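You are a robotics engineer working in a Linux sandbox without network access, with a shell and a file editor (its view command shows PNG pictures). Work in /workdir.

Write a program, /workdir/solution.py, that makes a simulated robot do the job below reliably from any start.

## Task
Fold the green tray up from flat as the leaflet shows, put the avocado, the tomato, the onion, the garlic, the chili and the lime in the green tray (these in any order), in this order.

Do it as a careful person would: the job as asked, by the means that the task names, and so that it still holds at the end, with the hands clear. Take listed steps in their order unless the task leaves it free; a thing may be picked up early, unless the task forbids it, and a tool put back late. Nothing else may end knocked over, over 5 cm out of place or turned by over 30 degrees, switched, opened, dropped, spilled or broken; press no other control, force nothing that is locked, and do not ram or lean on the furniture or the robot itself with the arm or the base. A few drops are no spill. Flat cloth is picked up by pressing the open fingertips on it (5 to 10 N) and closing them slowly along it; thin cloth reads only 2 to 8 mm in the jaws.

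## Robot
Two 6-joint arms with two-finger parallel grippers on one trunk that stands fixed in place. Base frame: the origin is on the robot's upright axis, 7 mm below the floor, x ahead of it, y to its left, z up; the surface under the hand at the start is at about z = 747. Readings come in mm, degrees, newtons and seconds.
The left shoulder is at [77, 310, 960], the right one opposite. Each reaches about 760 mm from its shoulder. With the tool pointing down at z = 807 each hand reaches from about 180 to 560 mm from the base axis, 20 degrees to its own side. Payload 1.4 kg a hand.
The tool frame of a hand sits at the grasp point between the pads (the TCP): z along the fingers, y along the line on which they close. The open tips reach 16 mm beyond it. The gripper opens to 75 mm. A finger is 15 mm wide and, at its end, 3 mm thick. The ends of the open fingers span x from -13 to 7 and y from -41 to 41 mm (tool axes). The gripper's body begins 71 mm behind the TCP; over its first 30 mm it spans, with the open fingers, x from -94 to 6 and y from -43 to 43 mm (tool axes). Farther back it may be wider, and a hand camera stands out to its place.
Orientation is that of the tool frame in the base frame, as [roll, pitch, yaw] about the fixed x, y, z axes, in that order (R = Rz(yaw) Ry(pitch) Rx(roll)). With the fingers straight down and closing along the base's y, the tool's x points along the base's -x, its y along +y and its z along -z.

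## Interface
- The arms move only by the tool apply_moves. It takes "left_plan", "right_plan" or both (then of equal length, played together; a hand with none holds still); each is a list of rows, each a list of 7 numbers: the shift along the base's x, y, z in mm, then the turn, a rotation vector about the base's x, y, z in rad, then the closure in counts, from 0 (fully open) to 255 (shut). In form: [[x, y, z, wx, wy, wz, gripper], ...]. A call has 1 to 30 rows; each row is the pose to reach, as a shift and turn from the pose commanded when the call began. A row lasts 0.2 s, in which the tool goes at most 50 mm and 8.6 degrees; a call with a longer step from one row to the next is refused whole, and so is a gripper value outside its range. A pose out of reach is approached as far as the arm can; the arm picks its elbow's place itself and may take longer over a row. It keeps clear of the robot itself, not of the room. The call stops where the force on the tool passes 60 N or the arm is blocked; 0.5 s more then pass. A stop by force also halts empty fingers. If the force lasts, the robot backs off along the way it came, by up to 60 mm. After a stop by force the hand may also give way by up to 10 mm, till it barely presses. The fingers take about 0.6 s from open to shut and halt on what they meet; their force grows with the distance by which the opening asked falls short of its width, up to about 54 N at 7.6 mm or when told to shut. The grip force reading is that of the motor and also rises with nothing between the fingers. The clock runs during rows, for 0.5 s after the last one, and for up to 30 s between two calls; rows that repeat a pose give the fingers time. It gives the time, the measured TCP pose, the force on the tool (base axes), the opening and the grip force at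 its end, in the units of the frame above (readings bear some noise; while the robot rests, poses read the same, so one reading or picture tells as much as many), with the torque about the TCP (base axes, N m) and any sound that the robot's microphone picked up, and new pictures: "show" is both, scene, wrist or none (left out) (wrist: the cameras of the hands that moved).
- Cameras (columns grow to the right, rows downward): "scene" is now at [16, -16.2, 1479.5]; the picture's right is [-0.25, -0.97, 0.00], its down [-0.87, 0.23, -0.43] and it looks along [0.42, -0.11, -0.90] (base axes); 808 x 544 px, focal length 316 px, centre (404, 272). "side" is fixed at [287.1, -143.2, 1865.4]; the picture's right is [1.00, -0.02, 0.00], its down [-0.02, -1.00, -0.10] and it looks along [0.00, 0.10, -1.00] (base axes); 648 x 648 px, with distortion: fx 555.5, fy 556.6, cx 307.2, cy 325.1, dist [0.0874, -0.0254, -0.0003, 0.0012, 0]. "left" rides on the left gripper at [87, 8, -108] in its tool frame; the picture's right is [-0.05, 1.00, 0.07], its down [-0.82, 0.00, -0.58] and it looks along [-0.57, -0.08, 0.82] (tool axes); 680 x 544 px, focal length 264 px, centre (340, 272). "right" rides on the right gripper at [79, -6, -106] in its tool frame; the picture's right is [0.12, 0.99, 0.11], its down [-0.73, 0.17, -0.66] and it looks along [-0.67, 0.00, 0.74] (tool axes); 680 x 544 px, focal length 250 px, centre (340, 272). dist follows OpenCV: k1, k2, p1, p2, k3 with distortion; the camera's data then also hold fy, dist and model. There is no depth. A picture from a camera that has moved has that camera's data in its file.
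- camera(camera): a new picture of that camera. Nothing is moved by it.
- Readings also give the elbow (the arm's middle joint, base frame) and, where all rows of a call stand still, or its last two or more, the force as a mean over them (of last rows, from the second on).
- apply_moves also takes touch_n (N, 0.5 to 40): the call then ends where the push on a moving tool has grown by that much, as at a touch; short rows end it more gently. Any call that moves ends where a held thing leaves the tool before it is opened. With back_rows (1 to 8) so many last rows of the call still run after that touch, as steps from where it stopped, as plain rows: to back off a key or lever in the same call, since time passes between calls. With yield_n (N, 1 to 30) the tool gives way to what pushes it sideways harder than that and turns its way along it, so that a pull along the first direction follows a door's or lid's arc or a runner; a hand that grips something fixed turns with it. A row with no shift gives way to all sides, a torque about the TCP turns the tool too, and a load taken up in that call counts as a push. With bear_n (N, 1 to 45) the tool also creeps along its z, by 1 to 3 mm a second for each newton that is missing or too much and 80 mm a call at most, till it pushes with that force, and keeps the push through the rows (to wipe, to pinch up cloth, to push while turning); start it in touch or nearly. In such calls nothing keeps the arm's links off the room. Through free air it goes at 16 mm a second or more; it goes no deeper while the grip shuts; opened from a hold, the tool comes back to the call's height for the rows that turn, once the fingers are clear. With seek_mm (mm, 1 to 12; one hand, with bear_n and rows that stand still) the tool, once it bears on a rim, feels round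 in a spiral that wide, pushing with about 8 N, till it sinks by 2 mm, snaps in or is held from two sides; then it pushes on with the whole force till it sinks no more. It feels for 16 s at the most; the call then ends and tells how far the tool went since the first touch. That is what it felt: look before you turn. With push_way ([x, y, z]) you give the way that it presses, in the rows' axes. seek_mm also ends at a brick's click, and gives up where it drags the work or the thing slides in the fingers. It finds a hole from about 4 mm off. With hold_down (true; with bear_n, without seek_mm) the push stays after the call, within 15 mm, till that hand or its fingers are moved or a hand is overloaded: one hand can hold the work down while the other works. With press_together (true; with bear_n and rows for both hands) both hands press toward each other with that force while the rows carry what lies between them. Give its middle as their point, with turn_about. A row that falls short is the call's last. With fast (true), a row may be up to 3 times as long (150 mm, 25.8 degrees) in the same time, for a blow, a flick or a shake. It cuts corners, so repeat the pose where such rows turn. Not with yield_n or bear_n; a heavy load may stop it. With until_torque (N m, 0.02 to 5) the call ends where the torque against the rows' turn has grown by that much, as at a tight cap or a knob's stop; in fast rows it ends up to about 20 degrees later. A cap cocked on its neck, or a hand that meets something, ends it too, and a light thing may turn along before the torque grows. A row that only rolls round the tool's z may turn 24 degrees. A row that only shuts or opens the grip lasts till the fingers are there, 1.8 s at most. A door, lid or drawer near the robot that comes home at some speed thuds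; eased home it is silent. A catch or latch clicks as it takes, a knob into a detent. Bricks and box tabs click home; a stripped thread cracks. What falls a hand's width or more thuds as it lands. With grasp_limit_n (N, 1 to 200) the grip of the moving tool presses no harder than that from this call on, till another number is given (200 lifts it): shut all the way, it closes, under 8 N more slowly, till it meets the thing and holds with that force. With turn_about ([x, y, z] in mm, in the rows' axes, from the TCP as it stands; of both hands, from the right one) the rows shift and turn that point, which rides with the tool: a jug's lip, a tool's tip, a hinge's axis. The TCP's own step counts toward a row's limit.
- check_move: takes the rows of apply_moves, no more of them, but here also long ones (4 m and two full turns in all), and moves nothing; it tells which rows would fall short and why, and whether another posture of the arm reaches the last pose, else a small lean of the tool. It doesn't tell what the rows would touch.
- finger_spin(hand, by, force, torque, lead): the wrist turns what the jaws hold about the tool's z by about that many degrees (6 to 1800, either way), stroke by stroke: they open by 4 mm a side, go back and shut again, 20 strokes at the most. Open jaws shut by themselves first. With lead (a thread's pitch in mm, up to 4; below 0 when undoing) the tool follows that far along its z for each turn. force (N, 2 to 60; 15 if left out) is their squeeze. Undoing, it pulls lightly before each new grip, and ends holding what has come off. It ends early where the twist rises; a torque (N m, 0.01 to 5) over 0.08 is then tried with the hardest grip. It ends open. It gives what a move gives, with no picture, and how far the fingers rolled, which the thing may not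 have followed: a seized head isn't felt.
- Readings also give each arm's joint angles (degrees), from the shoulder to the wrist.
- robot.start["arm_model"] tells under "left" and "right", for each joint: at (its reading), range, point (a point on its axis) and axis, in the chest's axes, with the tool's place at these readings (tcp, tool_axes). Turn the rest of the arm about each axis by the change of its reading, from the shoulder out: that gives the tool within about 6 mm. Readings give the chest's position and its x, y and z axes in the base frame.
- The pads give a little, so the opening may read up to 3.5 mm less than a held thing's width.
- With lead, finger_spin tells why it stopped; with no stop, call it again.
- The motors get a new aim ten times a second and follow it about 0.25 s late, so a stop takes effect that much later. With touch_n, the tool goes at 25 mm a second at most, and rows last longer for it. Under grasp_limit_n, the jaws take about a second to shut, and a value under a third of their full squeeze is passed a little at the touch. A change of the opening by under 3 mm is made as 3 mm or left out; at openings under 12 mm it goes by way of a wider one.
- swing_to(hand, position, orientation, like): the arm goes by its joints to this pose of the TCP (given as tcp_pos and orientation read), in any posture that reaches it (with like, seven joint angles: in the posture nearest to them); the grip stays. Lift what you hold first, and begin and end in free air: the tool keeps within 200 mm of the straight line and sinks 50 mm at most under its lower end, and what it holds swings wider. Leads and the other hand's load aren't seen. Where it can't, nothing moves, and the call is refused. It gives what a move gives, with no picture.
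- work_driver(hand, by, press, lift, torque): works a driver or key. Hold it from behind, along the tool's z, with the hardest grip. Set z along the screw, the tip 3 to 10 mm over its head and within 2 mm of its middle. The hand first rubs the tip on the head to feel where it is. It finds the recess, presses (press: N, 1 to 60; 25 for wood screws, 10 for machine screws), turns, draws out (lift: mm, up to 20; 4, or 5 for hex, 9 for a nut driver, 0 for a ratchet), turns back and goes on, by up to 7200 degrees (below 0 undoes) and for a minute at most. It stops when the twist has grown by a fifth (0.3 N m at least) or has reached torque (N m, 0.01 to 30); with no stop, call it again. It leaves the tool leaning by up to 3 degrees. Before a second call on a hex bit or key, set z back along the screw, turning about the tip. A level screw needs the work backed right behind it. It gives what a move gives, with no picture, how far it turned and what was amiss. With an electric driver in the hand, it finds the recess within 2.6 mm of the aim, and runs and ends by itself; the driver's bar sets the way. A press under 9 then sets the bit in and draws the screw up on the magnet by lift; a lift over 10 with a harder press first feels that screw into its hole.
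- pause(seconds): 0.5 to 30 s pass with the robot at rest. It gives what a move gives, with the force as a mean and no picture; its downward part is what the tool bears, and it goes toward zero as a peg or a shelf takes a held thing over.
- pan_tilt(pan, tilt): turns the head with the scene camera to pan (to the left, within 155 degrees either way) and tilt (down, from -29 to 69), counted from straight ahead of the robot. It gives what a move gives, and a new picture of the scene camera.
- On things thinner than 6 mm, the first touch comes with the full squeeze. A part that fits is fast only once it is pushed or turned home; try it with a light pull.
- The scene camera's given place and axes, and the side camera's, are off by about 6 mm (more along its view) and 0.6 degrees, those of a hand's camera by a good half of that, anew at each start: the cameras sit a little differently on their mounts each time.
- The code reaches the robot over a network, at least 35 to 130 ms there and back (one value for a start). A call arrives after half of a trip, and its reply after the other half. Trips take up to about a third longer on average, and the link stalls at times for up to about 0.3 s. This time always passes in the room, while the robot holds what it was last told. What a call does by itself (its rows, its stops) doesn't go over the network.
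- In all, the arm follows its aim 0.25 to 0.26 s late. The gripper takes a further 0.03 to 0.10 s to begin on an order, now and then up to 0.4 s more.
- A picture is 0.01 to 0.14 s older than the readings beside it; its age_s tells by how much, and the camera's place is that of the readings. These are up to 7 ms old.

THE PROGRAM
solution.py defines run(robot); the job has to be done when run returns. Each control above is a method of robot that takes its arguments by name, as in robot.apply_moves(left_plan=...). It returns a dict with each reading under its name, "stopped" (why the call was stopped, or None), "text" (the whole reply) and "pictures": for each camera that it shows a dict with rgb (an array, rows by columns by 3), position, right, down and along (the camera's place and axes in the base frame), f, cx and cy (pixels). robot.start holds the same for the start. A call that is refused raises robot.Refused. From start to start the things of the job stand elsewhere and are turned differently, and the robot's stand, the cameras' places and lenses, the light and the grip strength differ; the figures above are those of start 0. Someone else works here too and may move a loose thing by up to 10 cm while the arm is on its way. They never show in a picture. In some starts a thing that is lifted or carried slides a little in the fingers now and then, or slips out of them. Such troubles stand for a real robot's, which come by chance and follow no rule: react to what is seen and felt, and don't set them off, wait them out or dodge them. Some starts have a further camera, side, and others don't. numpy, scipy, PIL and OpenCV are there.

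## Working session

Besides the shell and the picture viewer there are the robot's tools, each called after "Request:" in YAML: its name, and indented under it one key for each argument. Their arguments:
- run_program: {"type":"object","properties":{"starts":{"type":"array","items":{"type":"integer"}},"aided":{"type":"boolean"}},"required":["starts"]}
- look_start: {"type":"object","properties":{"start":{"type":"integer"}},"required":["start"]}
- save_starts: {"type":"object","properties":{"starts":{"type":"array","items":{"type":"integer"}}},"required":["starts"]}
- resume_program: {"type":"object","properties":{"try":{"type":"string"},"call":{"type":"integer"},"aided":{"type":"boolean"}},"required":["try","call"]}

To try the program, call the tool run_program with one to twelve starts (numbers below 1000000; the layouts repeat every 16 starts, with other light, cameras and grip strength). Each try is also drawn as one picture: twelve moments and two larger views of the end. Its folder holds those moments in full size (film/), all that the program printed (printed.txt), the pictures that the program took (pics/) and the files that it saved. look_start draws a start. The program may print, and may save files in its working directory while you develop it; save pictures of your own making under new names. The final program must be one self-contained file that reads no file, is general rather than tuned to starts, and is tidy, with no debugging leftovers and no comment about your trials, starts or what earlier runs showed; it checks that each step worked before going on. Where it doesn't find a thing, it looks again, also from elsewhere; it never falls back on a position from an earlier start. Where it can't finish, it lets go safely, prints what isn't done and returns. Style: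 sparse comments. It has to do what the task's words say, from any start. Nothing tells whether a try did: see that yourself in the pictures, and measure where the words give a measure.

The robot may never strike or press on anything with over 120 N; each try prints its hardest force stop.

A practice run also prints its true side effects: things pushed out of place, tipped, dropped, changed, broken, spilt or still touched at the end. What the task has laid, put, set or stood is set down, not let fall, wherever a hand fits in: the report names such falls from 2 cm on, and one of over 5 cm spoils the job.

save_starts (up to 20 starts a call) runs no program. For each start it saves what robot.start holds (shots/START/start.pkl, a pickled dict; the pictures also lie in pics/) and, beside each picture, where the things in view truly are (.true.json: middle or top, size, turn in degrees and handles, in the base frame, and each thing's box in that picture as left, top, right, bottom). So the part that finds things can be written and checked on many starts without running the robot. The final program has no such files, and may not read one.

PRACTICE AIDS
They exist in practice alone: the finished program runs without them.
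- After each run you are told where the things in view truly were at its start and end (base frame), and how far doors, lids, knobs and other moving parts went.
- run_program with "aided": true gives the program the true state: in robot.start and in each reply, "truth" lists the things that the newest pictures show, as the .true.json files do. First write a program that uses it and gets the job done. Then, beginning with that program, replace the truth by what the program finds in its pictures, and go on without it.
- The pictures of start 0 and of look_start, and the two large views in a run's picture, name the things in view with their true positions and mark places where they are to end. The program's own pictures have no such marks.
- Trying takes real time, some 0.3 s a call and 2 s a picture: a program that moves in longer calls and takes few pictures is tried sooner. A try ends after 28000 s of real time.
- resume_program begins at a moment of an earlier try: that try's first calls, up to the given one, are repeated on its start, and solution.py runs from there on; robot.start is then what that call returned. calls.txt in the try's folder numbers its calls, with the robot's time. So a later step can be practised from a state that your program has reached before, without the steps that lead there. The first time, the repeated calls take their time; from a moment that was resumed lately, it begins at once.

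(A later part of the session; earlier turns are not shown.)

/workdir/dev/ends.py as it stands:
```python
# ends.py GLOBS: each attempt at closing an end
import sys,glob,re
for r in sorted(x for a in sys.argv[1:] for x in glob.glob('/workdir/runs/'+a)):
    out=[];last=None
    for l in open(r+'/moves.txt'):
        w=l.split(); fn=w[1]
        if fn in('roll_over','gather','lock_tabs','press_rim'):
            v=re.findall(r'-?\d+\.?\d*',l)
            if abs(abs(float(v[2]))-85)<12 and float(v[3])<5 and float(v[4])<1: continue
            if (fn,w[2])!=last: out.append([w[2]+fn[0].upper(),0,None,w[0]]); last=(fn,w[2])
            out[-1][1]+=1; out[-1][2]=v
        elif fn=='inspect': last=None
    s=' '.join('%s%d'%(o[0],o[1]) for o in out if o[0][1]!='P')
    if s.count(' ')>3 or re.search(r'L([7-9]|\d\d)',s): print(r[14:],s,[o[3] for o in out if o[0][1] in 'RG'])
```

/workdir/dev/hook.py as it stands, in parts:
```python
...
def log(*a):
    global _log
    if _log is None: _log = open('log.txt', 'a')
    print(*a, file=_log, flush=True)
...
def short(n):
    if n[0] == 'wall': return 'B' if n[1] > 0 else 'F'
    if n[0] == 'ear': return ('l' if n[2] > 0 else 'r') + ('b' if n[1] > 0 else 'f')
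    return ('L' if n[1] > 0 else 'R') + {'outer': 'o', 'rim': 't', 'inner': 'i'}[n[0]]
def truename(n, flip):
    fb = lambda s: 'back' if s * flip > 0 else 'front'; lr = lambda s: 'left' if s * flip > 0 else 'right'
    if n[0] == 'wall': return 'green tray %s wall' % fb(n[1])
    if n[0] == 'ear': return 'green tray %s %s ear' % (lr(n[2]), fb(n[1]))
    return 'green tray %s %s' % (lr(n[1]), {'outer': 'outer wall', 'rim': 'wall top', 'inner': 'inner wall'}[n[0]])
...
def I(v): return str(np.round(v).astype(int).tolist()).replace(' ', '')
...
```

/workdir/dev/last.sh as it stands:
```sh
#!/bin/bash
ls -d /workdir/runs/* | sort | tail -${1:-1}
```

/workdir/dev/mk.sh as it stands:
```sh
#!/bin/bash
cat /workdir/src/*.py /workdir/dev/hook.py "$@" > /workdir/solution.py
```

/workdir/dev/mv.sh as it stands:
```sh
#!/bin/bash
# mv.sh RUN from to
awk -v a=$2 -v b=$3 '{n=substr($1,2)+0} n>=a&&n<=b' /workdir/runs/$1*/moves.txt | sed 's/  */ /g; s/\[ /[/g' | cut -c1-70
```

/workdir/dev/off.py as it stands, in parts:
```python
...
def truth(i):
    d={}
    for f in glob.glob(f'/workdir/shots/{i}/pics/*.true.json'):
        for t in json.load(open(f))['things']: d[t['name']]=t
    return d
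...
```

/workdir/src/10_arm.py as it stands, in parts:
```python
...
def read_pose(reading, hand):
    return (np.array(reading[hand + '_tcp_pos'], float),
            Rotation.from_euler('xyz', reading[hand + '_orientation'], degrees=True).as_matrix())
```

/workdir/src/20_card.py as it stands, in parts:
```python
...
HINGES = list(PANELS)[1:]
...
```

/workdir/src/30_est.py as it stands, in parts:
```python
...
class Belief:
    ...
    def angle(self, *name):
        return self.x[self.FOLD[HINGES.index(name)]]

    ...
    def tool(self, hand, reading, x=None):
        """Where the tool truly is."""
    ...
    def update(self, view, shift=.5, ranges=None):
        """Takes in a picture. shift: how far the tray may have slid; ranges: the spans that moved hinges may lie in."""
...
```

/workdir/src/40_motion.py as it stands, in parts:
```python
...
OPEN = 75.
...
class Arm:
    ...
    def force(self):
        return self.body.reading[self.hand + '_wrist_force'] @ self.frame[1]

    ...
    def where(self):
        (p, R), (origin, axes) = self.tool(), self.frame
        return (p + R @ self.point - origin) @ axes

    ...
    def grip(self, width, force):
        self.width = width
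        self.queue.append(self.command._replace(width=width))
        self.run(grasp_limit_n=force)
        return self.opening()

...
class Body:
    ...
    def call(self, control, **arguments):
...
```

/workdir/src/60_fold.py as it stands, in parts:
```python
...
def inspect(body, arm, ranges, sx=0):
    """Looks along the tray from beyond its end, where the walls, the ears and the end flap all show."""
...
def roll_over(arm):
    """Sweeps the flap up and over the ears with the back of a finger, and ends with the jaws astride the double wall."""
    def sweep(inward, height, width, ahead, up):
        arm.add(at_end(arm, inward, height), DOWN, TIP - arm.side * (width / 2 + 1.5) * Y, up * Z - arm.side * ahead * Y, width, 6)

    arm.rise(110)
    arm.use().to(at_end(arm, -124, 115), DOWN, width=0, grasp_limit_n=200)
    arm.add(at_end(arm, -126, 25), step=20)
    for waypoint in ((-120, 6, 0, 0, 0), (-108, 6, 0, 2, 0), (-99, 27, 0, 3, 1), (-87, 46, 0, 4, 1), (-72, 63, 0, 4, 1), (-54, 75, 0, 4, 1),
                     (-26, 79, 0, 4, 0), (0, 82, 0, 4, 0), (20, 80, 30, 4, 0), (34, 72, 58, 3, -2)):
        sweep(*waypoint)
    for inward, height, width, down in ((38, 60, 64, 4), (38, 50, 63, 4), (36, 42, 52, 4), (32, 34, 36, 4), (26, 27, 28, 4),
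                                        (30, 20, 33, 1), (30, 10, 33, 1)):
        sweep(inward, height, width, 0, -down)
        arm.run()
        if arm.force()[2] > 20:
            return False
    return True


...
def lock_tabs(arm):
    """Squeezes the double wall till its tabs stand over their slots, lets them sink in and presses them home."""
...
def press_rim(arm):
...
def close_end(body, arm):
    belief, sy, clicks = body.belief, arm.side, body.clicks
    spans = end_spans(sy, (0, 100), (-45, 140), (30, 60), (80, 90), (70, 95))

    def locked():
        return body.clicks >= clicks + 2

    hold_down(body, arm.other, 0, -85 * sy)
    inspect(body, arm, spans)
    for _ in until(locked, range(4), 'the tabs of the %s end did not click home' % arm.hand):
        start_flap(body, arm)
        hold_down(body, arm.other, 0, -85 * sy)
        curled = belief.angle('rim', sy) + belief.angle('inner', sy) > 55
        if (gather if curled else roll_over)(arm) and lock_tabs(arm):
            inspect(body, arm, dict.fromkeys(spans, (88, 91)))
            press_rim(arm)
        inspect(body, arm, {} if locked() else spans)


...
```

```bash
cd /workdir && cat > dev/ed.py <<'E'
def sub(f, a, b):
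    f = '/workdir/src/' + f; s = open(f).read(); assert s.count(a) == 1, (f, a, s.count(a)); open(f, 'w').write(s.replace(a, b))
E
cd dev && python - <<'E'
from ed import sub
f='60_fold.py'
sub(f, '''    for inward, height, width, down in ((38, 60, 64, 4), (38, 50, 63, 4), (36, 42, 52, 4), (32, 34, 36, 4), (26, 27, 28, 4),
                                        (30, 20, 33, 1), (30, 10, 33, 1)):
''', '''    for _ in range(3):  # the sweep drives the ears inwards; easing off lets them spring back from under the flap
        for waypoint in ((38, 68, 64, 0, -2), (39, 60, 64, -2, -4), (38, 50, 63, -2, -4)):
            sweep(*waypoint)
            arm.run()
        if arm.force()[2] < 11:
            break
    for inward, height, width, down in ((36, 42, 52, 4), (32, 34, 36, 4), (26, 27, 28, 4), (30, 20, 33, 1), (30, 10, 33, 1)):
''')
sub(f, "    belief, sy, clicks = body.belief, arm.side, body.clicks\n", "    belief, sy, clicks, rolled = body.belief, arm.side, body.clicks, False\n")
sub(f, '''        curled = belief.angle('rim', sy) + belief.angle('inner', sy) > 55
        if (gather if curled else roll_over)(arm) and lock_tabs(arm):
            inspect(body, arm, dict.fromkeys(spans, (88, 91)))
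            press_rim(arm)
''', '''        curled = belief.angle('rim', sy) + belief.angle('inner', sy) > (55 if rolled else 85)
        rolled = (gather if curled else roll_over)(arm)
        if not rolled:
            arm.grip(OPEN, 200)
        elif lock_tabs(arm):
            inspect(body, arm, dict.fromkeys(spans, (88, 91)))
            press_rim(arm)
''')
E
cd .. && cat > dev/e51.py <<'E'
SRC,AT='100_start101',264
def angles(body,tag=''):
    now={}
    for c in ('left','scene'): body.call('camera',camera=c); now.update(body.now)
    flip=-1 if body.truth['green tray']['yaw']>0 else 1
    a=body.arms[1]
    log(tag,I(a.where()),I(a.force()),*[short(n)+'%.0f'%now[truename(n,flip)]['now'] for n in HINGES if truename(n,flip) in now and short(n)[0] not in 'rR'])
def run(robot):
    body=Body(robot); arm=body.arms[1]
    r=roll_over(arm); angles(body,r)
    if r: angles(body,lock_tabs(arm))
E
dev/mk.sh dev/e51.py; python dev/ends.py 'runs/09[0-7]*' 'runs/100*' 2>&1 | cut -c1-200 | head -40
```

```text
(no output)
```

Request:
resume_program:
  try: "100_start101"
  call: 264
  aided: true

```text
start 101: the program ran to its end; ended at 510 s after 22 calls; force stops 0; side effects: kit tray is still touched; picture: runs/104_start101/film.png
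truly, at the start (base frame, mm): green tray middle [444.0, 46.0, 738.0], turned 75.0 degrees; avocado middle [274.0, 443.0, 765.0], turned 54.0 degrees; green tray inside top [440.0, 47.0, 740.0], turned 75.0 degrees; tomato middle [691.0, -188.0, 757.0], turned -44.0 degrees; onion middle [778.0, -310.0, 765.0], turned 145.0 degrees; garlic middle [543.0, -276.0, 759.0], turned -124.0 degrees; chili middle [344.0, 343.0, 748.0], turned -121.0 degrees; lime middle [560.0, 506.0, 758.0], turned 15.0 degrees; green tray right back ear middle [379.0, 237.0, 738.0], turned to 0.0 degrees (shut 90.0, open 0.0); green tray left inner wall middle [389.0, -167.0, 738.0], turned to 0.0 degrees (shut 90.0, open 0.0); green tray left wall top middle [396.0, -138.0, 738.0], turned to 0.0 degrees (shut 90.0, open 0.0); green tray right inner wall middle [499.0, 258.0, 738.0], turned to 0.0 degrees (shut 90.0, open 0.0); green tray left front ear middle [509.0, -146.0, 738.0], turned to 0.0 degrees (shut 90.0, open 0.0); green tray left outer wall middle [404.0, -109.0, 738.0], turned to 0.0 degrees (shut 90.0, open 0.0); green tray right wall top middle [492.0, 229.0, 738.0], turned to 0.0 degrees (shut 90.0, open 0.0); green tray right outer wall middle [484.0, 200.0, 738.0], turned to 0.0 degrees (shut 90.0, open 0.0)
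truly, at the end (base frame, mm): green tray middle [380.0, 50.0, 738.0], turned 89.0 degrees; avocado middle [274.0, 443.0, 765.0], turned 54.0 degrees; green tray inside top [376.0, 50.0, 740.0], turned 89.0 degrees; tomato middle [691.0, -188.0, 757.0], turned -44.0 degrees; onion middle [778.0, -310.0, 765.0], turned 145.0 degrees; garlic middle [543.0, -276.0, 759.0], turned -124.0 degrees; chili middle [344.0, 343.0, 748.0], turned -121.0 degrees; lime middle [560.0, 506.0, 758.0], turned 15.0 degrees; green tray right outer wall middle [383.0, 183.0, 765.0], turned to 89.5 degrees (shut 90.0, open 0.0); green tray right inner wall middle [383.0, 176.0, 767.0], turned to 99.1 degrees (shut 90.0, open 0.0); green tray right wall top middle [383.0, 180.0, 792.0], turned to 80.0 degrees (shut 90.0, open 0.0); green tray right back ear middle [334.0, 181.0, 766.0], turned to 89.7 degrees (shut 90.0, open 0.0); green tray right front ear middle [431.0, 179.0, 766.0], turned to 89.7 degrees (shut 90.0, open 0.0); green tray left front ear middle [426.0, -87.0, 766.0], turned to 81.0 degrees (shut 90.0, open 0.0); green tray left back ear middle [328.0, -86.0, 766.0], turned to 79.5 degrees (shut 90.0, open 0.0); green tray left outer wall middle [377.0, -108.0, 748.0], turned to 21.3 degrees (shut 90.0, open 0.0)
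truly, parts that move: green tray right back ear turns from 90 (shut) to 0 (open) degrees: 0 at the start, -10.2 to 153.4 on the way, 89.7 at the end; green tray left inner wall turns from 90 (shut) to 0 (open) degrees: 0 at the start, 0 to 8.9 on the way, 1.4 at the end; green tray left wall top turns from 90 (shut) to 0 (open) degrees: 0 at the start, 0 to 10 on the way, 1.3 at the end; green tray right inner wall turns from 90 (shut) to 0 (open) degrees: 0 at the start, 0 to 109.9 on the way, 99.1 at the end; green tray left front ear turns from 90 (shut) to 0 (open) degrees: 0 at the start, -0.6 to 155.6 on the way, 81 at the end; green tray left outer wall turns from 90 (shut) to 0 (open) degrees: 0 at the start, 0 to 62 on the way, 21.3 at the end; green tray right wall top turns from 90 (shut) to 0 (open) degrees: 0 at the start, 0 to 98.9 on the way, 80 at the end; green tray right outer wall turns from 90 (shut) to 0 (open) degrees: 0 at the start, 0 to 93.7 on the way, 89.5 at the end
```

```bash
cd /workdir && cat $(dev/last.sh 1)/log.txt; grep roll_over $(dev/last.sh 1)/moves.txt | sed 's/  */ /g; s/\[ /[/g'
```

```text
  #272 stopped in row 2 (left hand): the held thing left the tool; the commanded pose is now the measured one
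True [0,102,11] [0,-1,4] lb90 Lo89 Lt98 Li53 lf90
  #282 heard: click, click
True [-1,130,8] [-1,0,0] lb90 Lo90 Lt80 Li99 lf90
#265 roll_over l [0 256 116] w0.0 g37 [-2 -1 -1]
#266 roll_over l [-1 150 74] w0.0 g37 [1 2 1]
#266 roll_over r [-2 -86 0] w0.0 g36 [-1 -2 27]
#267 roll_over l [0 97 71] w63.3 g0 [1 2 6]
#267 roll_over r [0 -88 0] w0.0 g36 [0 -1 27]
#268 roll_over l [-1 98 62] w63.6 g1 [-3 1 5]
#268 roll_over r [0 -87 1] w0.0 g36 [-1 -1 28]
#269 roll_over l [1 98 53] w63.6 g0 [0 -1 6]
#269 roll_over r [0 -87 1] w0.0 g36 [-1 0 27]
#270 roll_over l [0 98 44] w51.5 g0 [-1 2 6]
#270 roll_over r [0 -87 1] w0.0 g36 [0 1 27]
#271 roll_over l [1 102 38] w35.6 g0 [1 1 7]
#272 roll_over l [0 107 32] w27.7 g2 [1 0 3]
#273 roll_over r [0 -86 1] w0.0 g36 [1 0 26]
#274 roll_over l [1 107 27] w27.7 g0 [1 -1 6]
#275 roll_over l [0 102 21] w32.8 g0 [-2 1 4]
#276 roll_over l [0 102 11] w32.8 g0 [0 -1 4]
```

```bash
cd /workdir && sed -i "1s/.*/SRC,AT='097_start3',266/" dev/e51.py && dev/mk.sh dev/e51.py
```

```text
(no output)
```

Request:
resume_program:
  try: "097_start3"
  call: 266
  aided: true

```text
start 3: the program ran to its end; ended at 531 s after 22 calls; force stops 0; side effects: kit tray is still touched; picture: runs/105_start3/film.png
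truly, at the start (base frame, mm): green tray middle [382.0, -29.0, 746.0], turned 94.0 degrees; avocado middle [399.0, 370.0, 772.0], turned 105.0 degrees; green tray inside top [378.0, -29.0, 748.0], turned 94.0 degrees; tomato middle [398.0, -356.0, 766.0], turned -92.0 degrees; onion middle [302.0, -308.0, 774.0], turned 109.0 degrees; garlic middle [579.0, -528.0, 766.0], turned 151.0 degrees; chili middle [569.0, 189.0, 754.0], turned -22.0 degrees; lime middle [351.0, 259.0, 766.0], turned 17.0 degrees; green tray right outer wall middle [370.0, 131.0, 746.0], turned to 0.0 degrees (shut 90.0, open 0.0); green tray right back ear middle [258.0, 132.0, 746.0], turned to 0.0 degrees (shut 90.0, open 0.0); green tray right wall top middle [368.0, 161.0, 746.0], turned to 0.0 degrees (shut 90.0, open 0.0); green tray right inner wall middle [365.0, 190.0, 746.0], turned to 0.0 degrees (shut 90.0, open 0.0); green tray back wall middle [269.0, -37.0, 746.0], turned to 0.0 degrees (shut 90.0, open 0.0); green tray left back ear middle [283.0, -206.0, 746.0], turned to 0.0 degrees (shut 90.0, open 0.0); green tray left wall top middle [396.0, -218.0, 746.0], turned to 0.0 degrees (shut 90.0, open 0.0); green tray left inner wall middle [398.0, -247.0, 746.0], turned to 0.0 degrees (shut 90.0, open 0.0)
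truly, at the end (base frame, mm): green tray middle [396.0, -38.0, 746.0], turned 97.0 degrees; avocado middle [399.0, 370.0, 772.0], turned 105.0 degrees; green tray inside top [392.0, -39.0, 748.0], turned 97.0 degrees; tomato middle [398.0, -356.0, 766.0], turned -92.0 degrees; onion middle [302.0, -308.0, 774.0], turned 109.0 degrees; garlic middle [579.0, -528.0, 766.0], turned 151.0 degrees; chili middle [569.0, 189.0, 754.0], turned -22.0 degrees; lime middle [351.0, 259.0, 766.0], turned 17.0 degrees; green tray right outer wall middle [381.0, 94.0, 773.0], turned to 89.7 degrees (shut 90.0, open 0.0); green tray right inner wall middle [382.0, 87.0, 775.0], turned to 104.1 degrees (shut 90.0, open 0.0); green tray right wall top middle [382.0, 91.0, 800.0], turned to 74.8 degrees (shut 90.0, open 0.0); green tray right back ear middle [333.0, 85.0, 774.0], turned to 89.7 degrees (shut 90.0, open 0.0); green tray right front ear middle [430.0, 97.0, 774.0], turned to 89.7 degrees (shut 90.0, open 0.0); green tray left front ear middle [461.0, -167.0, 774.0], turned to 81.9 degrees (shut 90.0, open 0.0); green tray left outer wall middle [414.0, -194.0, 758.0], turned to 27.4 degrees (shut 90.0, open 0.0); green tray left back ear middle [363.0, -179.0, 774.0], turned to 81.4 degrees (shut 90.0, open 0.0)
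truly, parts that move: green tray right outer wall turns from 90 (shut) to 0 (open) degrees: 0 at the start, 0 to 93 on the way, 89.7 at the end; green tray right back ear turns from 90 (shut) to 0 (open) degrees: 0 at the start, -13.7 to 151.4 on the way, 89.7 at the end; green tray right wall top turns from 90 (shut) to 0 (open) degrees: 0 at the start, 0 to 99.6 on the way, 74.8 at the end; green tray right inner wall turns from 90 (shut) to 0 (open) degrees: 0 at the start, 0 to 110.4 on the way, 104.1 at the end; green tray back wall turns from 90 (shut) to 0 (open) degrees: 0 at the start, 0 to 141.2 on the way, 80.5 at the end; green tray left back ear turns from 90 (shut) to 0 (open) degrees: 0 at the start, -13.7 to 155.4 on the way, 81.4 at the end; green tray left wall top turns from 90 (shut) to 0 (open) degrees: 0 at the start, 0 to 9.1 on the way, 1.3 at the end; green tray left inner wall turns from 90 (shut) to 0 (open) degrees: 0 at the start, 0 to 7.9 on the way, 1.4 at the end
```

```bash
cd /workdir && cat $(dev/last.sh 1)/log.txt; grep "roll_over l" $(dev/last.sh 1)/moves.txt | sed 's/  */ /g; s/\[ /[/g'; sed -i "1s/.*/SRC,AT='097_start37',384/" dev/e51.py && dev/mk.sh dev/e51.py
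```

```text
  #274 stopped in row 2 (left hand): the held thing left the tool; the commanded pose is now the measured one
True [2,101,10] [2,-4,2] lb90 Lo90 Lt99 Li53 lf90
True [-1,135,9] [0,-2,-1] lb90 Lo90 Lt75 Li104 lf90
#267 roll_over l [1 257 115] w0.0 g38 [-3 1 -1]
#268 roll_over l [3 149 75] w0.0 g38 [1 1 0]
#269 roll_over l [3 96 69] w64.1 g0 [2 1 4]
#270 roll_over l [2 98 59] w64.1 g0 [-1 1 5]
#271 roll_over l [3 96 52] w64.1 g0 [1 -2 7]
#272 roll_over l [1 97 41] w52.2 g0 [-3 2 5]
#273 roll_over l [1 98 36] w36.2 g0 [-2 1 7]
#274 roll_over l [2 105 30] w26.7 g2 [0 0 2]
#276 roll_over l [1 106 26] w26.7 g2 [-2 0 4]
#277 roll_over l [1 100 21] w32.8 g1 [-1 1 3]
#278 roll_over l [2 101 10] w32.8 g0 [2 -4 2]
```

Request:
resume_program:
  try: "097_start37"
  call: 384
  aided: true

```text
start 37: the program ran to its end; ended at 698 s after 23 calls; force stops 0; side effects: kit tray is still touched; picture: runs/106_start37/film.png
truly, at the start (base frame, mm): green tray middle [444.0, 46.0, 738.0], turned 75.0 degrees; avocado middle [274.0, 443.0, 765.0], turned 54.0 degrees; green tray inside top [440.0, 47.0, 740.0], turned 75.0 degrees; tomato middle [691.0, -188.0, 757.0], turned -44.0 degrees; onion middle [778.0, -310.0, 765.0], turned 145.0 degrees; garlic middle [543.0, -276.0, 759.0], turned -124.0 degrees; chili middle [344.0, 343.0, 748.0], turned -121.0 degrees; lime middle [560.0, 506.0, 758.0], turned 15.0 degrees; green tray right back ear middle [379.0, 237.0, 738.0], turned to 0.0 degrees (shut 90.0, open 0.0); green tray back wall middle [334.0, 74.0, 738.0], turned to 0.0 degrees (shut 90.0, open 0.0); green tray right outer wall middle [484.0, 200.0, 738.0], turned to 0.0 degrees (shut 90.0, open 0.0); green tray right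 wall top middle [492.0, 229.0, 738.0], turned to 0.0 degrees (shut 90.0, open 0.0); green tray right inner wall middle [499.0, 258.0, 738.0], turned to 0.0 degrees (shut 90.0, open 0.0); green tray right front ear middle [595.0, 181.0, 738.0], turned to 0.0 degrees (shut 90.0, open 0.0); green tray front wall middle [553.0, 17.0, 738.0], turned to 0.0 degrees (shut 90.0, open 0.0); green tray left back ear middle [293.0, -90.0, 738.0], turned to 0.0 degrees (shut 90.0, open 0.0)
truly, at the end (base frame, mm): green tray middle [395.0, 38.0, 738.0], turned 91.0 degrees; avocado middle [274.0, 443.0, 765.0], turned 54.0 degrees; green tray inside top [391.0, 38.0, 740.0], turned 91.0 degrees; tomato middle [691.0, -188.0, 757.0], turned -44.0 degrees; onion middle [778.0, -310.0, 765.0], turned 145.0 degrees; garlic middle [543.0, -276.0, 759.0], turned -124.0 degrees; chili middle [344.0, 343.0, 748.0], turned -121.0 degrees; lime middle [560.0, 506.0, 758.0], turned 15.0 degrees; green tray right inner wall middle [393.0, 164.0, 767.0], turned to 103.4 degrees (shut 90.0, open 0.0); green tray right outer wall middle [393.0, 171.0, 765.0], turned to 89.6 degrees (shut 90.0, open 0.0); green tray right wall top middle [393.0, 168.0, 792.0], turned to 75.6 degrees (shut 90.0, open 0.0); green tray right back ear middle [343.0, 167.0, 767.0], turned to 89.7 degrees (shut 90.0, open 0.0); green tray right front ear middle [442.0, 168.0, 766.0], turned to 89.7 degrees (shut 90.0, open 0.0); green tray left outer wall middle [397.0, -119.0, 751.0], turned to 26.8 degrees (shut 90.0, open 0.0); green tray left front ear middle [446.0, -97.0, 766.0], turned to 81.3 degrees (shut 90.0, open 0.0); green tray left back ear middle [346.0, -100.0, 767.0], turned to 79.8 degrees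 (shut 90.0, open 0.0)
truly, parts that move: green tray right back ear turns from 90 (shut) to 0 (open) degrees: 0 at the start, -9 to 152.4 on the way, 89.7 at the end; green tray back wall turns from 90 (shut) to 0 (open) degrees: 0 at the start, 0 to 139 on the way, 78.3 at the end; green tray right outer wall turns from 90 (shut) to 0 (open) degrees: 0 at the start, 0 to 95.9 on the way, 89.6 at the end; green tray right wall top turns from 90 (shut) to 0 (open) degrees: 0 at the start, 0 to 98.5 on the way, 75.6 at the end; green tray right inner wall turns from 90 (shut) to 0 (open) degrees: 0 at the start, 0 to 110.3 on the way, 103.4 at the end; green tray right front ear turns from 90 (shut) to 0 (open) degrees: 0 at the start, -17.8 to 155.3 on the way, 89.7 at the end; green tray front wall turns from 90 (shut) to 0 (open) degrees: 0 at the start, 0 to 142.6 on the way, 81 at the end; green tray left back ear turns from 90 (shut) to 0 (open) degrees: 0 at the start, -0.8 to 153.3 on the way, 79.8 at the end
```

```bash
cd /workdir && cat $(dev/last.sh 1)/log.txt; grep "roll_over l" $(dev/last.sh 1)/moves.txt | sed 's/  */ /g; s/\[ /[/g'; for r in 100_start110 100_start109 100_start108; do echo == $r; awk '/heard: click/{n=NR} {a[NR]=$0} END{for(i=n+1;i<=NR;i++)print a[i]}' runs/$r/log.txt | grep -n "" | sed 's/  */ /g' | cut -c1-110 | grep -B7 -A1 "SAY Looking" | cut -d: -f2- | head -48; done
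```

```text
True [0,101,13] [-1,0,6] lb90 Lo89 Lt98 Li52 lf90
True [0,129,11] [0,0,2] lb90 Lo90 Lt76 Li103 lf90
#385 roll_over l [0 256 117] w0.0 g37 [-3 0 0]
#386 roll_over l [1 149 75] w0.0 g37 [-1 3 0]
#387 roll_over l [1 100 68] w63.8 g0 [1 2 5]
#388 roll_over l [2 100 62] w63.8 g0 [1 1 8]
#389 roll_over l [3 100 57] w63.8 g0 [1 1 16]
#390 roll_over l [0 102 66] w63.7 g0 [-2 4 1]
#391 roll_over l [3 102 60] w63.8 g0 [3 0 7]
#392 roll_over l [2 102 51] w63.8 g0 [1 -1 7]
#393 roll_over l [1 102 44] w51.7 g0 [-1 2 6]
#394 roll_over l [1 107 38] w35.6 g0 [0 2 9]
#395 roll_over l [0 106 30] w27.6 g0 [-1 0 7]
#396 roll_over l [0 101 23] w32.8 g0 [1 -1 5]
#397 roll_over l [0 101 13] w32.8 g0 [-1 0 6]
== 100_start110
#359 ~lower [36,68,32] lean0 yaw-0 w56 [1,1,-1] F[1,0,6] 
#366 survey T [381,86,742,3] A[3,3]0.9 c[-3,0]1.1 g[-2,-1]0.4 l[-6,2]0.8 o[3,1]0.8 t[3,-1]1.3
#369 ~sees [-4,-2] [92,24] z-1 in[-4,-2,102] 1.0
#371 ~sees [-5,-3] [93,24] z-0 in[-5,-1,59] 0.9
#373 ~lower [264,478,753] lean0 yaw-9 w51 [1,-1,1] F[1,1,1] 
#374 ~felt -0 F[0,0,16]
#375 ~sees [-1,-4] [117,30] z2 in[-38,-1,0] 1.9
SAY Looking again: the chili has moved.
#379 survey T [384,87,742,3] A[3,3]0.9 c[-3,1]1.1 g[-3,-1]0.4 l[-6,2]0.8 o[3,0]0.8 t[3,-1]1.3
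--
#450 ~lower [30,-68,20] lean0 yaw-0 w46 [1,0,0] F[1,2,5] 
#457 survey T [380,87,742,3] A[5,3]0.8 c[-3,0]1.1 G[0,1]0.6 L[-1,0]1.1 o[2,1]0.8 T[-1,-2]1.3
#460 ~sees [-2,-4] [91,24] z-0 in[-7,-3,100] 1.0
#462 ~sees [-4,-4] [92,24] z-0 in[-5,1,61] 0.9
#464 ~lower [263,479,752] lean0 yaw-9 w50 [1,0,0] F[0,0,1] 
#465 ~felt -1 F[0,1,16]
#466 ~sees [-1,-3] [115,30] z2 in[-37,1,1] 1.7
SAY Looking again: the chili has moved.
#470 survey T [381,87,742,3] A[5,3]0.9 c[-3,0]1.1 G[0,1]0.6 L[-1,0]1.2 o[2,1]0.8 T[0,-2]1.3
--
#488 ~lower [-30,-20,28] lean0 yaw90 w54 [0,0,5] F[0,0,1] 
#495 survey T [379,87,742,3] A[5,3]0.8 c[-3,0]1.1 G[0,0]0.8 L[0,0]1.2 O[-4,-4]1.5 T[0,-1]1.9
#498 ~sees [-2,-3] [92,24] z-0 in[-8,-2,102] 1.0
#500 ~sees [-3,-3] [92,24] z-0 in[-5,0,61] 0.9
#502 ~lower [263,479,752] lean0 yaw-9 w51 [0,0,1] F[0,0,0] 
#503 ~felt -0 F[1,-3,11]
#504 ~sees [0,-2] [116,29] z2 in[-38,2,1] 1.8
SAY Looking again: the chili has moved.
#508 survey T [380,87,742,3] A[5,3]0.9 c[-2,0]1.1 G[1,0]0.8 L[0,0]1.2 O[-4,-3]1.5 T[0,-1]1.8
#511 ~sees [-3,-3] [91,24] z-1 in[-7,0,101] 1.0
#513 ~sees [-4,-3] [92,24] z-1 in[-6,-1,62] 0.9
#515 ~lower [264,478,752] lean0 yaw-9 w50 [0,0,1] F[0,0,1] 
#516 ~felt -1 F[1,-1,12]
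#517 ~sees [-1,-2] [115,30] z2 in[-37,0,1] 1.8
SAY Looking again: the chili has moved.
#521 survey T [381,87,742,3] A[5,3]0.9 c[-2,0]1.1 G[1,0]0.8 L[-1,0]1.2 O[-4,-4]1.5 T[0,-1]1.8
SAY Beginning a step anew: the rest was not found or could not be taken.
#525 survey T [381,87,742,3] A[4,3]0.9 c[-3,0]1.1 G[1,0]0.8 L[0,0]1.2 O[-4,-3]1.5 T[0,-1]1.9
#528 ~sees [-4,-2] [92,24] z-1 in[-5,0,102] 1.0
#530 ~sees [-5,-3] [93,24] z-1 in[-4,-1,60] 0.9
#532 ~lower [263,479,752] lean0 yaw-9 w51 [0,0,1] F[1,0,1] 
#533 ~felt -1 F[0,-2,15]
#534 ~sees [-8,-1] [103,27] z0 in[-31,1,4] 1.4
SAY Looking again: the chili has moved.
#538 survey T [381,87,742,3] A[5,3]0.9 c[-2,0]1.1 G[0,0]0.8 L[0,0]1.3 O[-3,-4]1.5 T[0,-1]1.8
#541 ~sees [-4,-3] [92,24] z-1 in[-5,0,99] 0.9
#543 ~sees [-5,-3] [93,24] z-1 in[-5,0,61] 0.9
#545 ~lower [264,478,752] lean0 yaw-9 w51 [0,0,1] F[0,0,1] 
== 100_start109
#497 ~lower [36,-68,26] lean0 yaw-0 w52 [-5,-1,0] F[0,0,5] 
#504 survey T [384,-94,732,5] A[4,1]1.0 C[-1,-3]1.4 G[-1,0]1.1 L[0,-1]1.1 o[2,-2]1.2 T[-1,-1]1.7
#507 ~sees [-2,-4] [50,49] z-9 in[16,-3,96] 0.8
#509 ~sees [-3,-5] [50,49] z-8 in[-3,-3,55] 1.0
#511 ~lower [685,-395,756] lean40 yaw-9 w75 [-2,-2,4] F[-6,1,5] 
#512 ~felt 9 F[-8,0,11]
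#512 ~sees [-30,-3] [45,43] z7 in[17,0,-18] 1.7
SAY Looking again: the onion has moved.
#516 survey T [385,-94,732,5] A[3,1]0.9 C[-1,-3]1.3 G[-1,0]1.1 L[0,-1]1.1 o[2,-2]1.3 T[-1,-1]1.6
#519 ~sees [0,-3] [51,50] z-7 in[18,-2,96] 0.7
#521 ~sees [-2,-5] [51,50] z-7 in[-1,-3,55] 1.0
#523 ~lower [689,-395,756] lean40 yaw-9 w75 [-3,-4,5] F[-8,0,6] 
#524 ~felt 13 F[-4,-2,13]
#524 ~sees [-34,-2] [44,41] z12 in[24,1,-24] 1.9
SAY Looking again: the onion has moved.
#528 survey T [386,-94,732,5] A[3,1]0.9 C[-1,-3]1.3 G[-1,1]1.1 L[0,-1]1.1 o[2,-2]1.4 T[-1,-1]1.7
#531 ~sees [-3,-4] [50,50] z-10 in[17,-2,95] 0.7
#533 ~sees [-3,-5] [51,50] z-7 in[-2,-2,56] 1.0
#535 ~lower [689,-395,756] lean40 yaw-9 w75 [-5,0,4] F[-9,1,7] 
#536 ~felt 12 F[-9,-1,15]
#536 ~sees [-33,-2] [44,42] z10 in[19,1,-19] 1.8
SAY Looking again: the onion has moved.
#540 survey T [387,-93,732,5] A[3,1]0.9 C[-1,-3]1.4 G[-1,1]1.1 L[0,-1]1.1 o[3,-2]1.3 T[-1,-1]1.7
#543 ~sees [-3,-6] [51,50] z-9 in[20,-5,96] 0.7
#545 ~sees [-3,-7] [51,50] z-8 in[-3,-3,56] 0.9
#547 ~lower [689,-396,756] lean40 yaw-9 w75 [-1,-2,5] F[-5,-1,5] 
#548 ~felt 8 F[-11,-1,12]
#548 ~sees [-27,-5] [46,44] z6 in[14,1,-16] 1.6
SAY Looking again: the onion has moved.
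#552 survey T [388,-93,732,5] A[3,1]1.0 C[-1,-3]1.3 G[-1,0]1.1 L[0,-1]1.1 o[3,-2]1.3 T[-1,-1]1.7
SAY Beginning a step anew: the rest was not found or could not be taken.
#556 survey T [388,-92,732,5] A[3,1]0.9 C[-1,-3]1.3 G[-1,0]1.1 L[0,-1]1.1 o[3,-2]1.0 T[-1,-1]1.6
#559 ~sees [-5,-5] [51,50] z-11 in[20,-4,95] 0.7
#561 ~sees [-3,-8] [51,51] z-8 in[-2,-4,56] 1.0
#563 ~lower [690,-397,757] lean40 yaw-9 w75 [1,-2,8] F[1,-1,6] 
#564 ~felt 13 F[-6,-2,14]
#564 ~sees [-37,-5] [44,42] z12 in[24,1,-24] 1.9
SAY Looking again: the onion has moved.
#568 survey T [388,-92,732,5] A[3,1]1.0 C[-1,-2]1.4 G[-1,1]1.1 L[0,-1]1.1 o[3,-2]1.3 T[-1,-1]1.7
#571 ~sees [-6,-6] [51,50] z-11 in[20,-5,94] 0.7
#573 ~sees [-3,-9] [51,50] z-8 in[-2,-5,58] 0.9
#575 ~lower [690,-398,757] lean40 yaw-9 w75 [-4,-1,4] F[-7,1,5] 
#576 ~felt 9 F[-10,0,13]
#576 ~sees [-30,-6] [45,43] z8 in[16,1,-17] 1.6
SAY Looking again: the onion has moved.
#580 survey T [389,-92,732,5] A[3,1]0.9 C[-1,-2]1.4 G[-1,1]1.1 L[0,-1]1.1 o[3,-2]1.4 T[-1,-1]1.7
#583 ~sees [-6,-7] [51,50] z-12 in[19,-7,96] 0.8
#585 ~sees [-3,-9] [51,50] z-8 in[-3,-3,58] 1.0
== 100_start108
#454 survey T [377,-41,742,-4] A[1,2]1.4 c[4,8]1.2 G[0,1]0.7 L[0,1]0.9 O[-2,1]0.7 T[0,0]1.0
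#457 ~sees [0,2] [91,24] z-8 in[-25,38,121] 1.0
#459 ~sees [-2,0] [88,24] z-7 in[-15,14,68] 1.0
#461 ~lower [702,395,752] lean36 yaw114 w38 [1,1,1] F[-2,-1,2] 
#463 ~felt 3 F[-3,2,8]
#464 ~sees NOT []
#464 ~sees [-14,1] [93,24] z-0 in[-16,16,6] 1.0
SAY Looking again: the jaws missed the chili.
#473 survey T [378,-42,742,-4] A[1,2]1.4 c[3,7]1.3 G[-1,1]0.7 L[0,0]0.9 O[-2,1]0.6 T[0,0]0.9
--
#483 ~sees [-4,3] [92,24] z-6 in[-38,46,118] 0.9
#485 ~sees [-8,1] [93,24] z-1 in[-17,21,64] 1.0
#488 ~sees [-1,-2] [90,23] z-5 in[1,-49,121] 0.9
#490 ~sees [-7,0] [93,23] z-1 in[4,-20,65] 0.9
#492 ~lower [708,416,755] lean50 yaw-32 w36 [1,0,2] F[-4,0,1] 
#494 ~felt -0 F[-8,-2,6]
#495 ~sees [-12,-1] [94,24] z-1 in[2,-8,17] 1.0
SAY Looking again: the jaws missed the chili.
#503 survey T [378,-42,742,-4] A[2,2]1.3 c[5,3]1.4 G[-1,1]0.7 L[0,1]0.9 O[-3,1]0.6 T[0,0]0.9
#506 ~sees [-1,-9] [92,23] z-7 in[52,-18,118] 1.0
#509 ~lower [668,461,744] lean38 yaw-3 w75 [4,2,10] F[0,-1,8] 
#510 ~felt 2 F[-9,-2,15]
#513 ~sees [2,-4] [91,22] z-3 in[49,10,114] 0.9
#514 ~sees [2,-4] [91,22] z-3 in[7,2,66] 0.9
#516 ~lower [735,452,753] lean56 yaw-9 w48 [0,0,2] F[-1,0,1] 
SAY Looking again: the jaws missed the chili.
#524 survey T [378,-42,742,-4] A[1,2]1.4 c[3,4]1.3 G[-1,1]0.7 L[0,1]0.9 O[-3,1]0.6 T[0,0]0.9
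--
#530 ~lower [664,467,744] lean38 yaw-3 w74 [4,3,10] F[-2,0,9] 
#531 ~felt 5 F[-4,-1,14]
#534 ~sees NOT []
#534 ~sees [61,-39] [90,22] z-2 in[49,-4,111] 1.0
#535 ~sees NOT []
#535 ~sees [61,-39] [90,22] z-2 in[9,-1,64] 0.9
#537 ~lower [724,455,755] lean52 yaw-15 w49 [0,1,2] F[-3,0,1] 
SAY Looking again: the jaws missed the chili.
#549 survey T [380,-43,742,-4] A[2,2]1.3 c[15,5]2.0 G[-2,2]0.7 L[-1,2]0.9 O[-3,1]0.6 T[0,0]0.9
```

```bash
cd /workdir && cat > dev/e52.py <<'E'
SRC,AT='100_start109',512
def run(robot):
    body=Body(robot); arm=body.arms[-1]
    r=body.call('pause',seconds=1)
    log(r['text'][:1500]); p,R=arm.tool(); log(p,R, read_pose(r,'right'))
    ims=[body.call('camera',camera=c)['pictures'][c]['rgb'] for c in ('right','scene')]
    cv2.imwrite('both.png',np.hstack(ims)[...,::-1])
E
dev/mk.sh dev/e52.py; dev/mv.sh 100_start109 505 515; cat src/30_est.py | sed -n 1,140p
```

```text
#505 close_in r [388 -384 866] w75.0 g0 [-4 1 0]
#506 close_in r [641 -384 836] w75.0 g0 [-5 1 0]
#508 close_in r [651 -387 795] w75.0 g0 [-6 0 1]
#510 lower r [654 -390 795] w75.0 g0 [2 1 1]
#511 lower r [683 -397 760] w75.0 g0 [-6 1 5]
#512 feel_table r [685 -397 763] w75.0 g0 [-8 0 11]
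#513 rise r [694 -397 864] w75.0 g0 [6 -1 0]
#514 park r [301 -469 941] w75.0 g0 [3 -1 0]
# ---------------------------------------------------------------- seeing the tray

def sample(image, uv):
    flat = np.asarray(uv, np.float32).reshape(len(uv), -1, 2)
    return cv2.remap(image, flat, None, cv2.INTER_LINEAR, borderMode=cv2.BORDER_REPLICATE).reshape(uv.shape[:-1] + image.shape[2:])


class View:
    """A picture, with the readings taken beside it and the best known place of its camera."""

    def __init__(self, name, reading):
        picture = reading['pictures'][name]
        self.name, self.reading = name, reading
        self.rgb = cv2.GaussianBlur(picture['rgb'].astype(np.float32), (0, 0), .7) + 3
        self.colour = np.log(self.rgb) @ np.float32([[1, 0, 0], [-1, -1, 1], [0, 1, 0]])  # redness, blueness, brightness
        self.size = np.array(self.rgb.shape[1::-1])
        self.f, self.centre = picture['f'], np.array([picture['cx'], picture['cy']]) - .5
        axes = np.column_stack([picture['right'], picture['down'], picture['along']])
        self.told = np.array(picture['position'], float), Rotation.from_matrix(axes).as_matrix()
        self.eye, self.axes = self.told
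        self.card, self.robot, self.fits = np.array([-.4, -.3, 4.5]), [], False

    def project(self, points):
        d = (points - self.eye) @ self.axes
        return self.centre + self.f * d[..., :2] / np.maximum(d[..., 2:], 1e-3)

    def rays(self, uv):
        return (uv - self.centre) / self.f @ self.axes[:, :2].T + self.axes[:, 2]

    def on_level(self, uv, z):
        rays = self.rays(uv)
        return self.eye + rays * (z - self.eye[2]) / np.minimum(rays[..., 2:], -1e-3)

    def inside(self, uv, border=4):
        return ((uv > border) & (uv < self.size - 1 - border)).all(-1)

    def shows(self, points):
        return self.inside(self.project(points)) & (first_hit(self.robot, self.eye, points - self.eye, 3) > 1)

    def cover(self, solids, grow):
        """The pixels that show these bodies."""
        uv = np.stack(np.meshgrid(*(np.arange(.5, n, 2) for n in self.size)), -1)
        rays, covered = self.rays(uv), np.zeros(uv.shape[:2], bool)
        for solid in solids:
            corners, depth = self.project(solid.points), ((solid.points - self.eye) @ self.axes[:, 2]).min()
            margin = 3 * grow * self.f / depth if depth > 10 else np.inf
            near = ((uv > corners.min(0) - margin) & (uv < corners.max(0) + margin)).all(-1)
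            covered[near] |= np.isfinite(solid.entry(self.eye, rays[near], grow))
        return covered.repeat(2, 0).repeat(2, 1)[:self.size[1], :self.size[0]]

    def find_edges(self, points, outward, normals, slot, card, reach):
        """Looks across each edge sample, as far as reach (px), for where its green face ends."""
        facing = np.sign(dot(self.eye - points, normals))[:, None] * normals
        points = points + CARD / 2 * facing
        uv = self.project(points)
        across = unit(self.project(points + np.cross(normals, outward)) - uv)[:, ::-1] * [1, -1]
        spread = dot(self.project(points + outward) - uv, across)
        across *= np.sign(spread)[:, None]
        cut = dot(self.project(points - CARD * facing) - uv, across)
        depth = (points - self.eye) @ self.axes[:, 2]
        behind = first_hit(card, self.eye, self.rays(uv + (np.maximum(cut, 0) + 2.5)[:, None] * across)) - depth
        before = first_hit(card, self.eye, self.rays(uv)) - depth
        contrast = (cut > 1) | np.isinf(behind) | slot
        usable = self.shows(points) & (abs(spread) > np.where(slot, .3, .12)) & (before > -3) & (behind > np.where(slot, -12, 12))
        reach = np.broadcast_to(reach, len(uv))
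        steps = np.arange(-np.ceil(reach.max()) - 2, np.ceil(reach.max()) + 2.1, .5)
        shift, found = np.zeros(len(uv)), np.zeros(len(uv), bool)
        if usable.any():
            red, green, _ = np.moveaxis(sample(self.rgb, uv[usable, None] + steps[:, None] * across[usable, None]), 2, 0)
            excess = np.maximum(green - np.exp(-self.card[0] - .42) * red, -2)
            hue = np.log(green / red) + self.card[0]
            by_hue = contrast[usable, None]
            fade = np.minimum(hue[:, :-8] - hue[:, 8:], .45) / .45 * (excess[:, 8:] < .6 * excess[:, :-8])
            shade = np.minimum(abs(np.log(green[:, :-8] / green[:, 8:])) / .3, 1)
            score = np.where(by_hue, fade, shade) * (hue[:, :-8] > -.25)
            score = cv2.blur(score, (5, 1))
            away = abs(steps[4:-4]) / reach[usable, None]
            rows = np.arange(len(score))
            best = (score * (1 - .5 * away ** 2) * (away <= 1)).argmax(1)
            slope = np.where(by_hue, np.maximum(-np.diff(excess), 0), abs(np.diff(green)))
            weights = slope[rows[:, None], best[:, None] + np.arange(8)] ** 2 + 1e-9
            shift[usable] = steps[4 + best] + weights @ np.linspace(-1.75, 1.75, 8) / weights.sum(1)
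            found[usable] = score[rows, best] > .4
        return dict(points=points, across=across, hit=uv + shift[:, None] * across, shift=shift,
                    found=found & self.inside(uv + shift[:, None] * across), due=usable & contrast)


class Match:
    """How well a state accounts for the edges in a picture."""

    def __init__(self, x, info, edges):
        self.x, self.info = x, info
        self.hits, self.misses = edges['found'].sum(), (edges['due'] & ~edges['found']).sum()

    def __gt__(self, other):
        return self.hits - self.misses / 2 > other.hits - other.misses / 2


class Belief:
    """Kalman estimate of the tray's place and fold angles and of the errors in the arms' and cameras' readings."""
    TRAY, FOLD, TRUNK, HEAD, JITTER = (np.arange(a, b) for a, b in ((0, 4), (4, 16), (16, 22), (58, 64), (64, 70)))
    ARM = {'left': np.arange(22, 40), 'right': np.arange(40, 58)}  # joint offsets, joint flex, camera mount

    def __init__(self):
        self.x = np.zeros(70)
        self.x[:3] = 400, 0, 742
        for part in self.ARM.values():
            self.x[part[6:12]] = .08, .08, .08, .45, .45, .5
        arm = [1.5, 1.5, 1.5, 3, 3, 3, .03, .03, .03, .12, .12, .2, 2.5, 2.5, 2.5, .3, .3, .3]
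        self.cov = np.diag(np.square([50, 50, 15, 20] + [.05] * 12 + [3, 3, 3, .6, 1, 1.2] + arm * 2 + [6, 6, 9, .9, .6, .6] + [1] * 6))
        self.card, self.finished = {}, False

    def forget(self, part, spread, value=None):
        self.cov[part, :] = self.cov[:, part] = 0
        self.cov[part, part] = np.square(spread)
        if value is not None:
            self.x[part] = value

    def blur(self, part, spread):
        self.cov[part, part] += np.square(spread)

    def tray(self, x=None):
        x = self.x if x is None else x
        return x[:3].copy(), turn(x[3] * Z)

    def angle(self, *name):
        return self.x[self.FOLD[HINGES.index(name)]]

    def panels(self, x=None):
        x = self.x if x is None else x
        return pose_panels(*self.tray(x), x[self.FOLD])

    def folded(self, name, point):
        """Where a point of the flat blank now is in the tray's frame."""
        p, R = pose_panels(0 * Z, np.eye(3), self.x[self.FOLD])[name]
        return p + R @ point

    def tool(self, hand, reading, x=None):
        """Where the tool truly is."""
        x = self.x if x is None else x
```

Request:
resume_program:
  try: "100_start109"
  call: 512
  aided: true

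```text
start 109: the program ran to its end; ended at 919 s after 3 calls; force stops 0; side effects: the hand isn't clear of gk onion; picture: runs/107_start109/film.png
truly, at the start (base frame, mm): green tray middle [356.0, -64.0, 733.0], turned -75.0 degrees; avocado middle [565.0, 387.0, 757.0], turned -79.0 degrees; green tray inside top [360.0, -63.0, 735.0], turned -75.0 degrees; tomato middle [612.0, -229.0, 752.0], turned -96.0 degrees; onion middle [676.0, -391.0, 757.0], turned -106.0 degrees; garlic middle [535.0, -364.0, 753.0], turned -22.0 degrees; chili middle [292.0, 532.0, 741.0], turned 180.0 degrees; lime middle [435.0, 381.0, 755.0], turned -15.0 degrees; green tray left inner wall middle [299.0, 148.0, 733.0], turned to 0.0 degrees (shut 90.0, open 0.0); green tray left wall top middle [307.0, 119.0, 733.0], turned to 0.0 degrees (shut 90.0, open 0.0); green tray left outer wall middle [314.0, 90.0, 733.0], turned to 0.0 degrees (shut 90.0, open 0.0); green tray left front ear middle [204.0, 70.0, 733.0], turned to 0.0 degrees (shut 90.0, open 0.0); green tray left back ear middle [420.0, 128.0, 733.0], turned to 0.0 degrees (shut 90.0, open 0.0); green tray right inner wall middle [413.0, -276.0, 733.0], turned to 0.0 degrees (shut 90.0, open 0.0); green tray right front ear middle [292.0, -257.0, 733.0], turned to 0.0 degrees (shut 90.0, open 0.0); green tray right wall top middle [405.0, -248.0, 733.0], turned to 0.0 degrees (shut 90.0, open 0.0)
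truly, at the end (base frame, mm): green tray middle [371.0, -95.0, 733.0], turned -85.0 degrees; avocado middle [393.0, -25.0, 760.0], turned -174.0 degrees; green tray inside top [375.0, -94.0, 735.0], turned -85.0 degrees; tomato middle [402.0, -161.0, 755.0], turned -70.0 degrees; onion middle [676.0, -391.0, 757.0], turned -106.0 degrees; garlic middle [346.0, -190.0, 756.0], turned 131.0 degrees; chili middle [321.0, -19.0, 744.0], turned 92.0 degrees; lime middle [326.0, -95.0, 758.0], turned -1.0 degrees; green tray right back ear middle [430.0, -220.0, 759.0], turned to 89.7 degrees (shut 90.0, open 0.0); green tray right outer wall middle [383.0, -228.0, 760.0], turned to 89.5 degrees (shut 90.0, open 0.0); green tray right wall top middle [383.0, -224.0, 786.0], turned to 90.9 degrees (shut 90.0, open 0.0); green tray right inner wall middle [383.0, -220.0, 760.0], turned to 88.4 degrees (shut 90.0, open 0.0); green tray back wall middle [458.0, -87.0, 760.0], turned to 89.3 degrees (shut 90.0, open 0.0); green tray right front ear middle [335.0, -228.0, 759.0], turned to 89.7 degrees (shut 90.0, open 0.0)
truly, parts that move: green tray left inner wall turns from 90 (shut) to 0 (open) degrees: 0 at the start, -12.3 to 109.5 on the way, 88.6 at the end; green tray left wall top turns from 90 (shut) to 0 (open) degrees: 0 at the start, 0 to 99.5 on the way, 90.6 at the end; green tray left outer wall turns from 90 (shut) to 0 (open) degrees: 0 at the start, 0 to 99.2 on the way, 89.5 at the end; green tray left front ear turns from 90 (shut) to 0 (open) degrees: 0 at the start, 0 to 141 on the way, 89.7 at the end; green tray left back ear turns from 90 (shut) to 0 (open) degrees: 0 at the start, 0 to 148.1 on the way, 89.7 at the end; green tray right inner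 wall turns from 90 (shut) to 0 (open) degrees: 0 at the start, 0 to 111.3 on the way, 88.4 at the end; green tray right front ear turns from 90 (shut) to 0 (open) degrees: 0 at the start, 0 to 90 on the way, 89.7 at the end; green tray right wall top turns from 90 (shut) to 0 (open) degrees: 0 at the start, 0 to 98.5 on the way, 90.9 at the end
```

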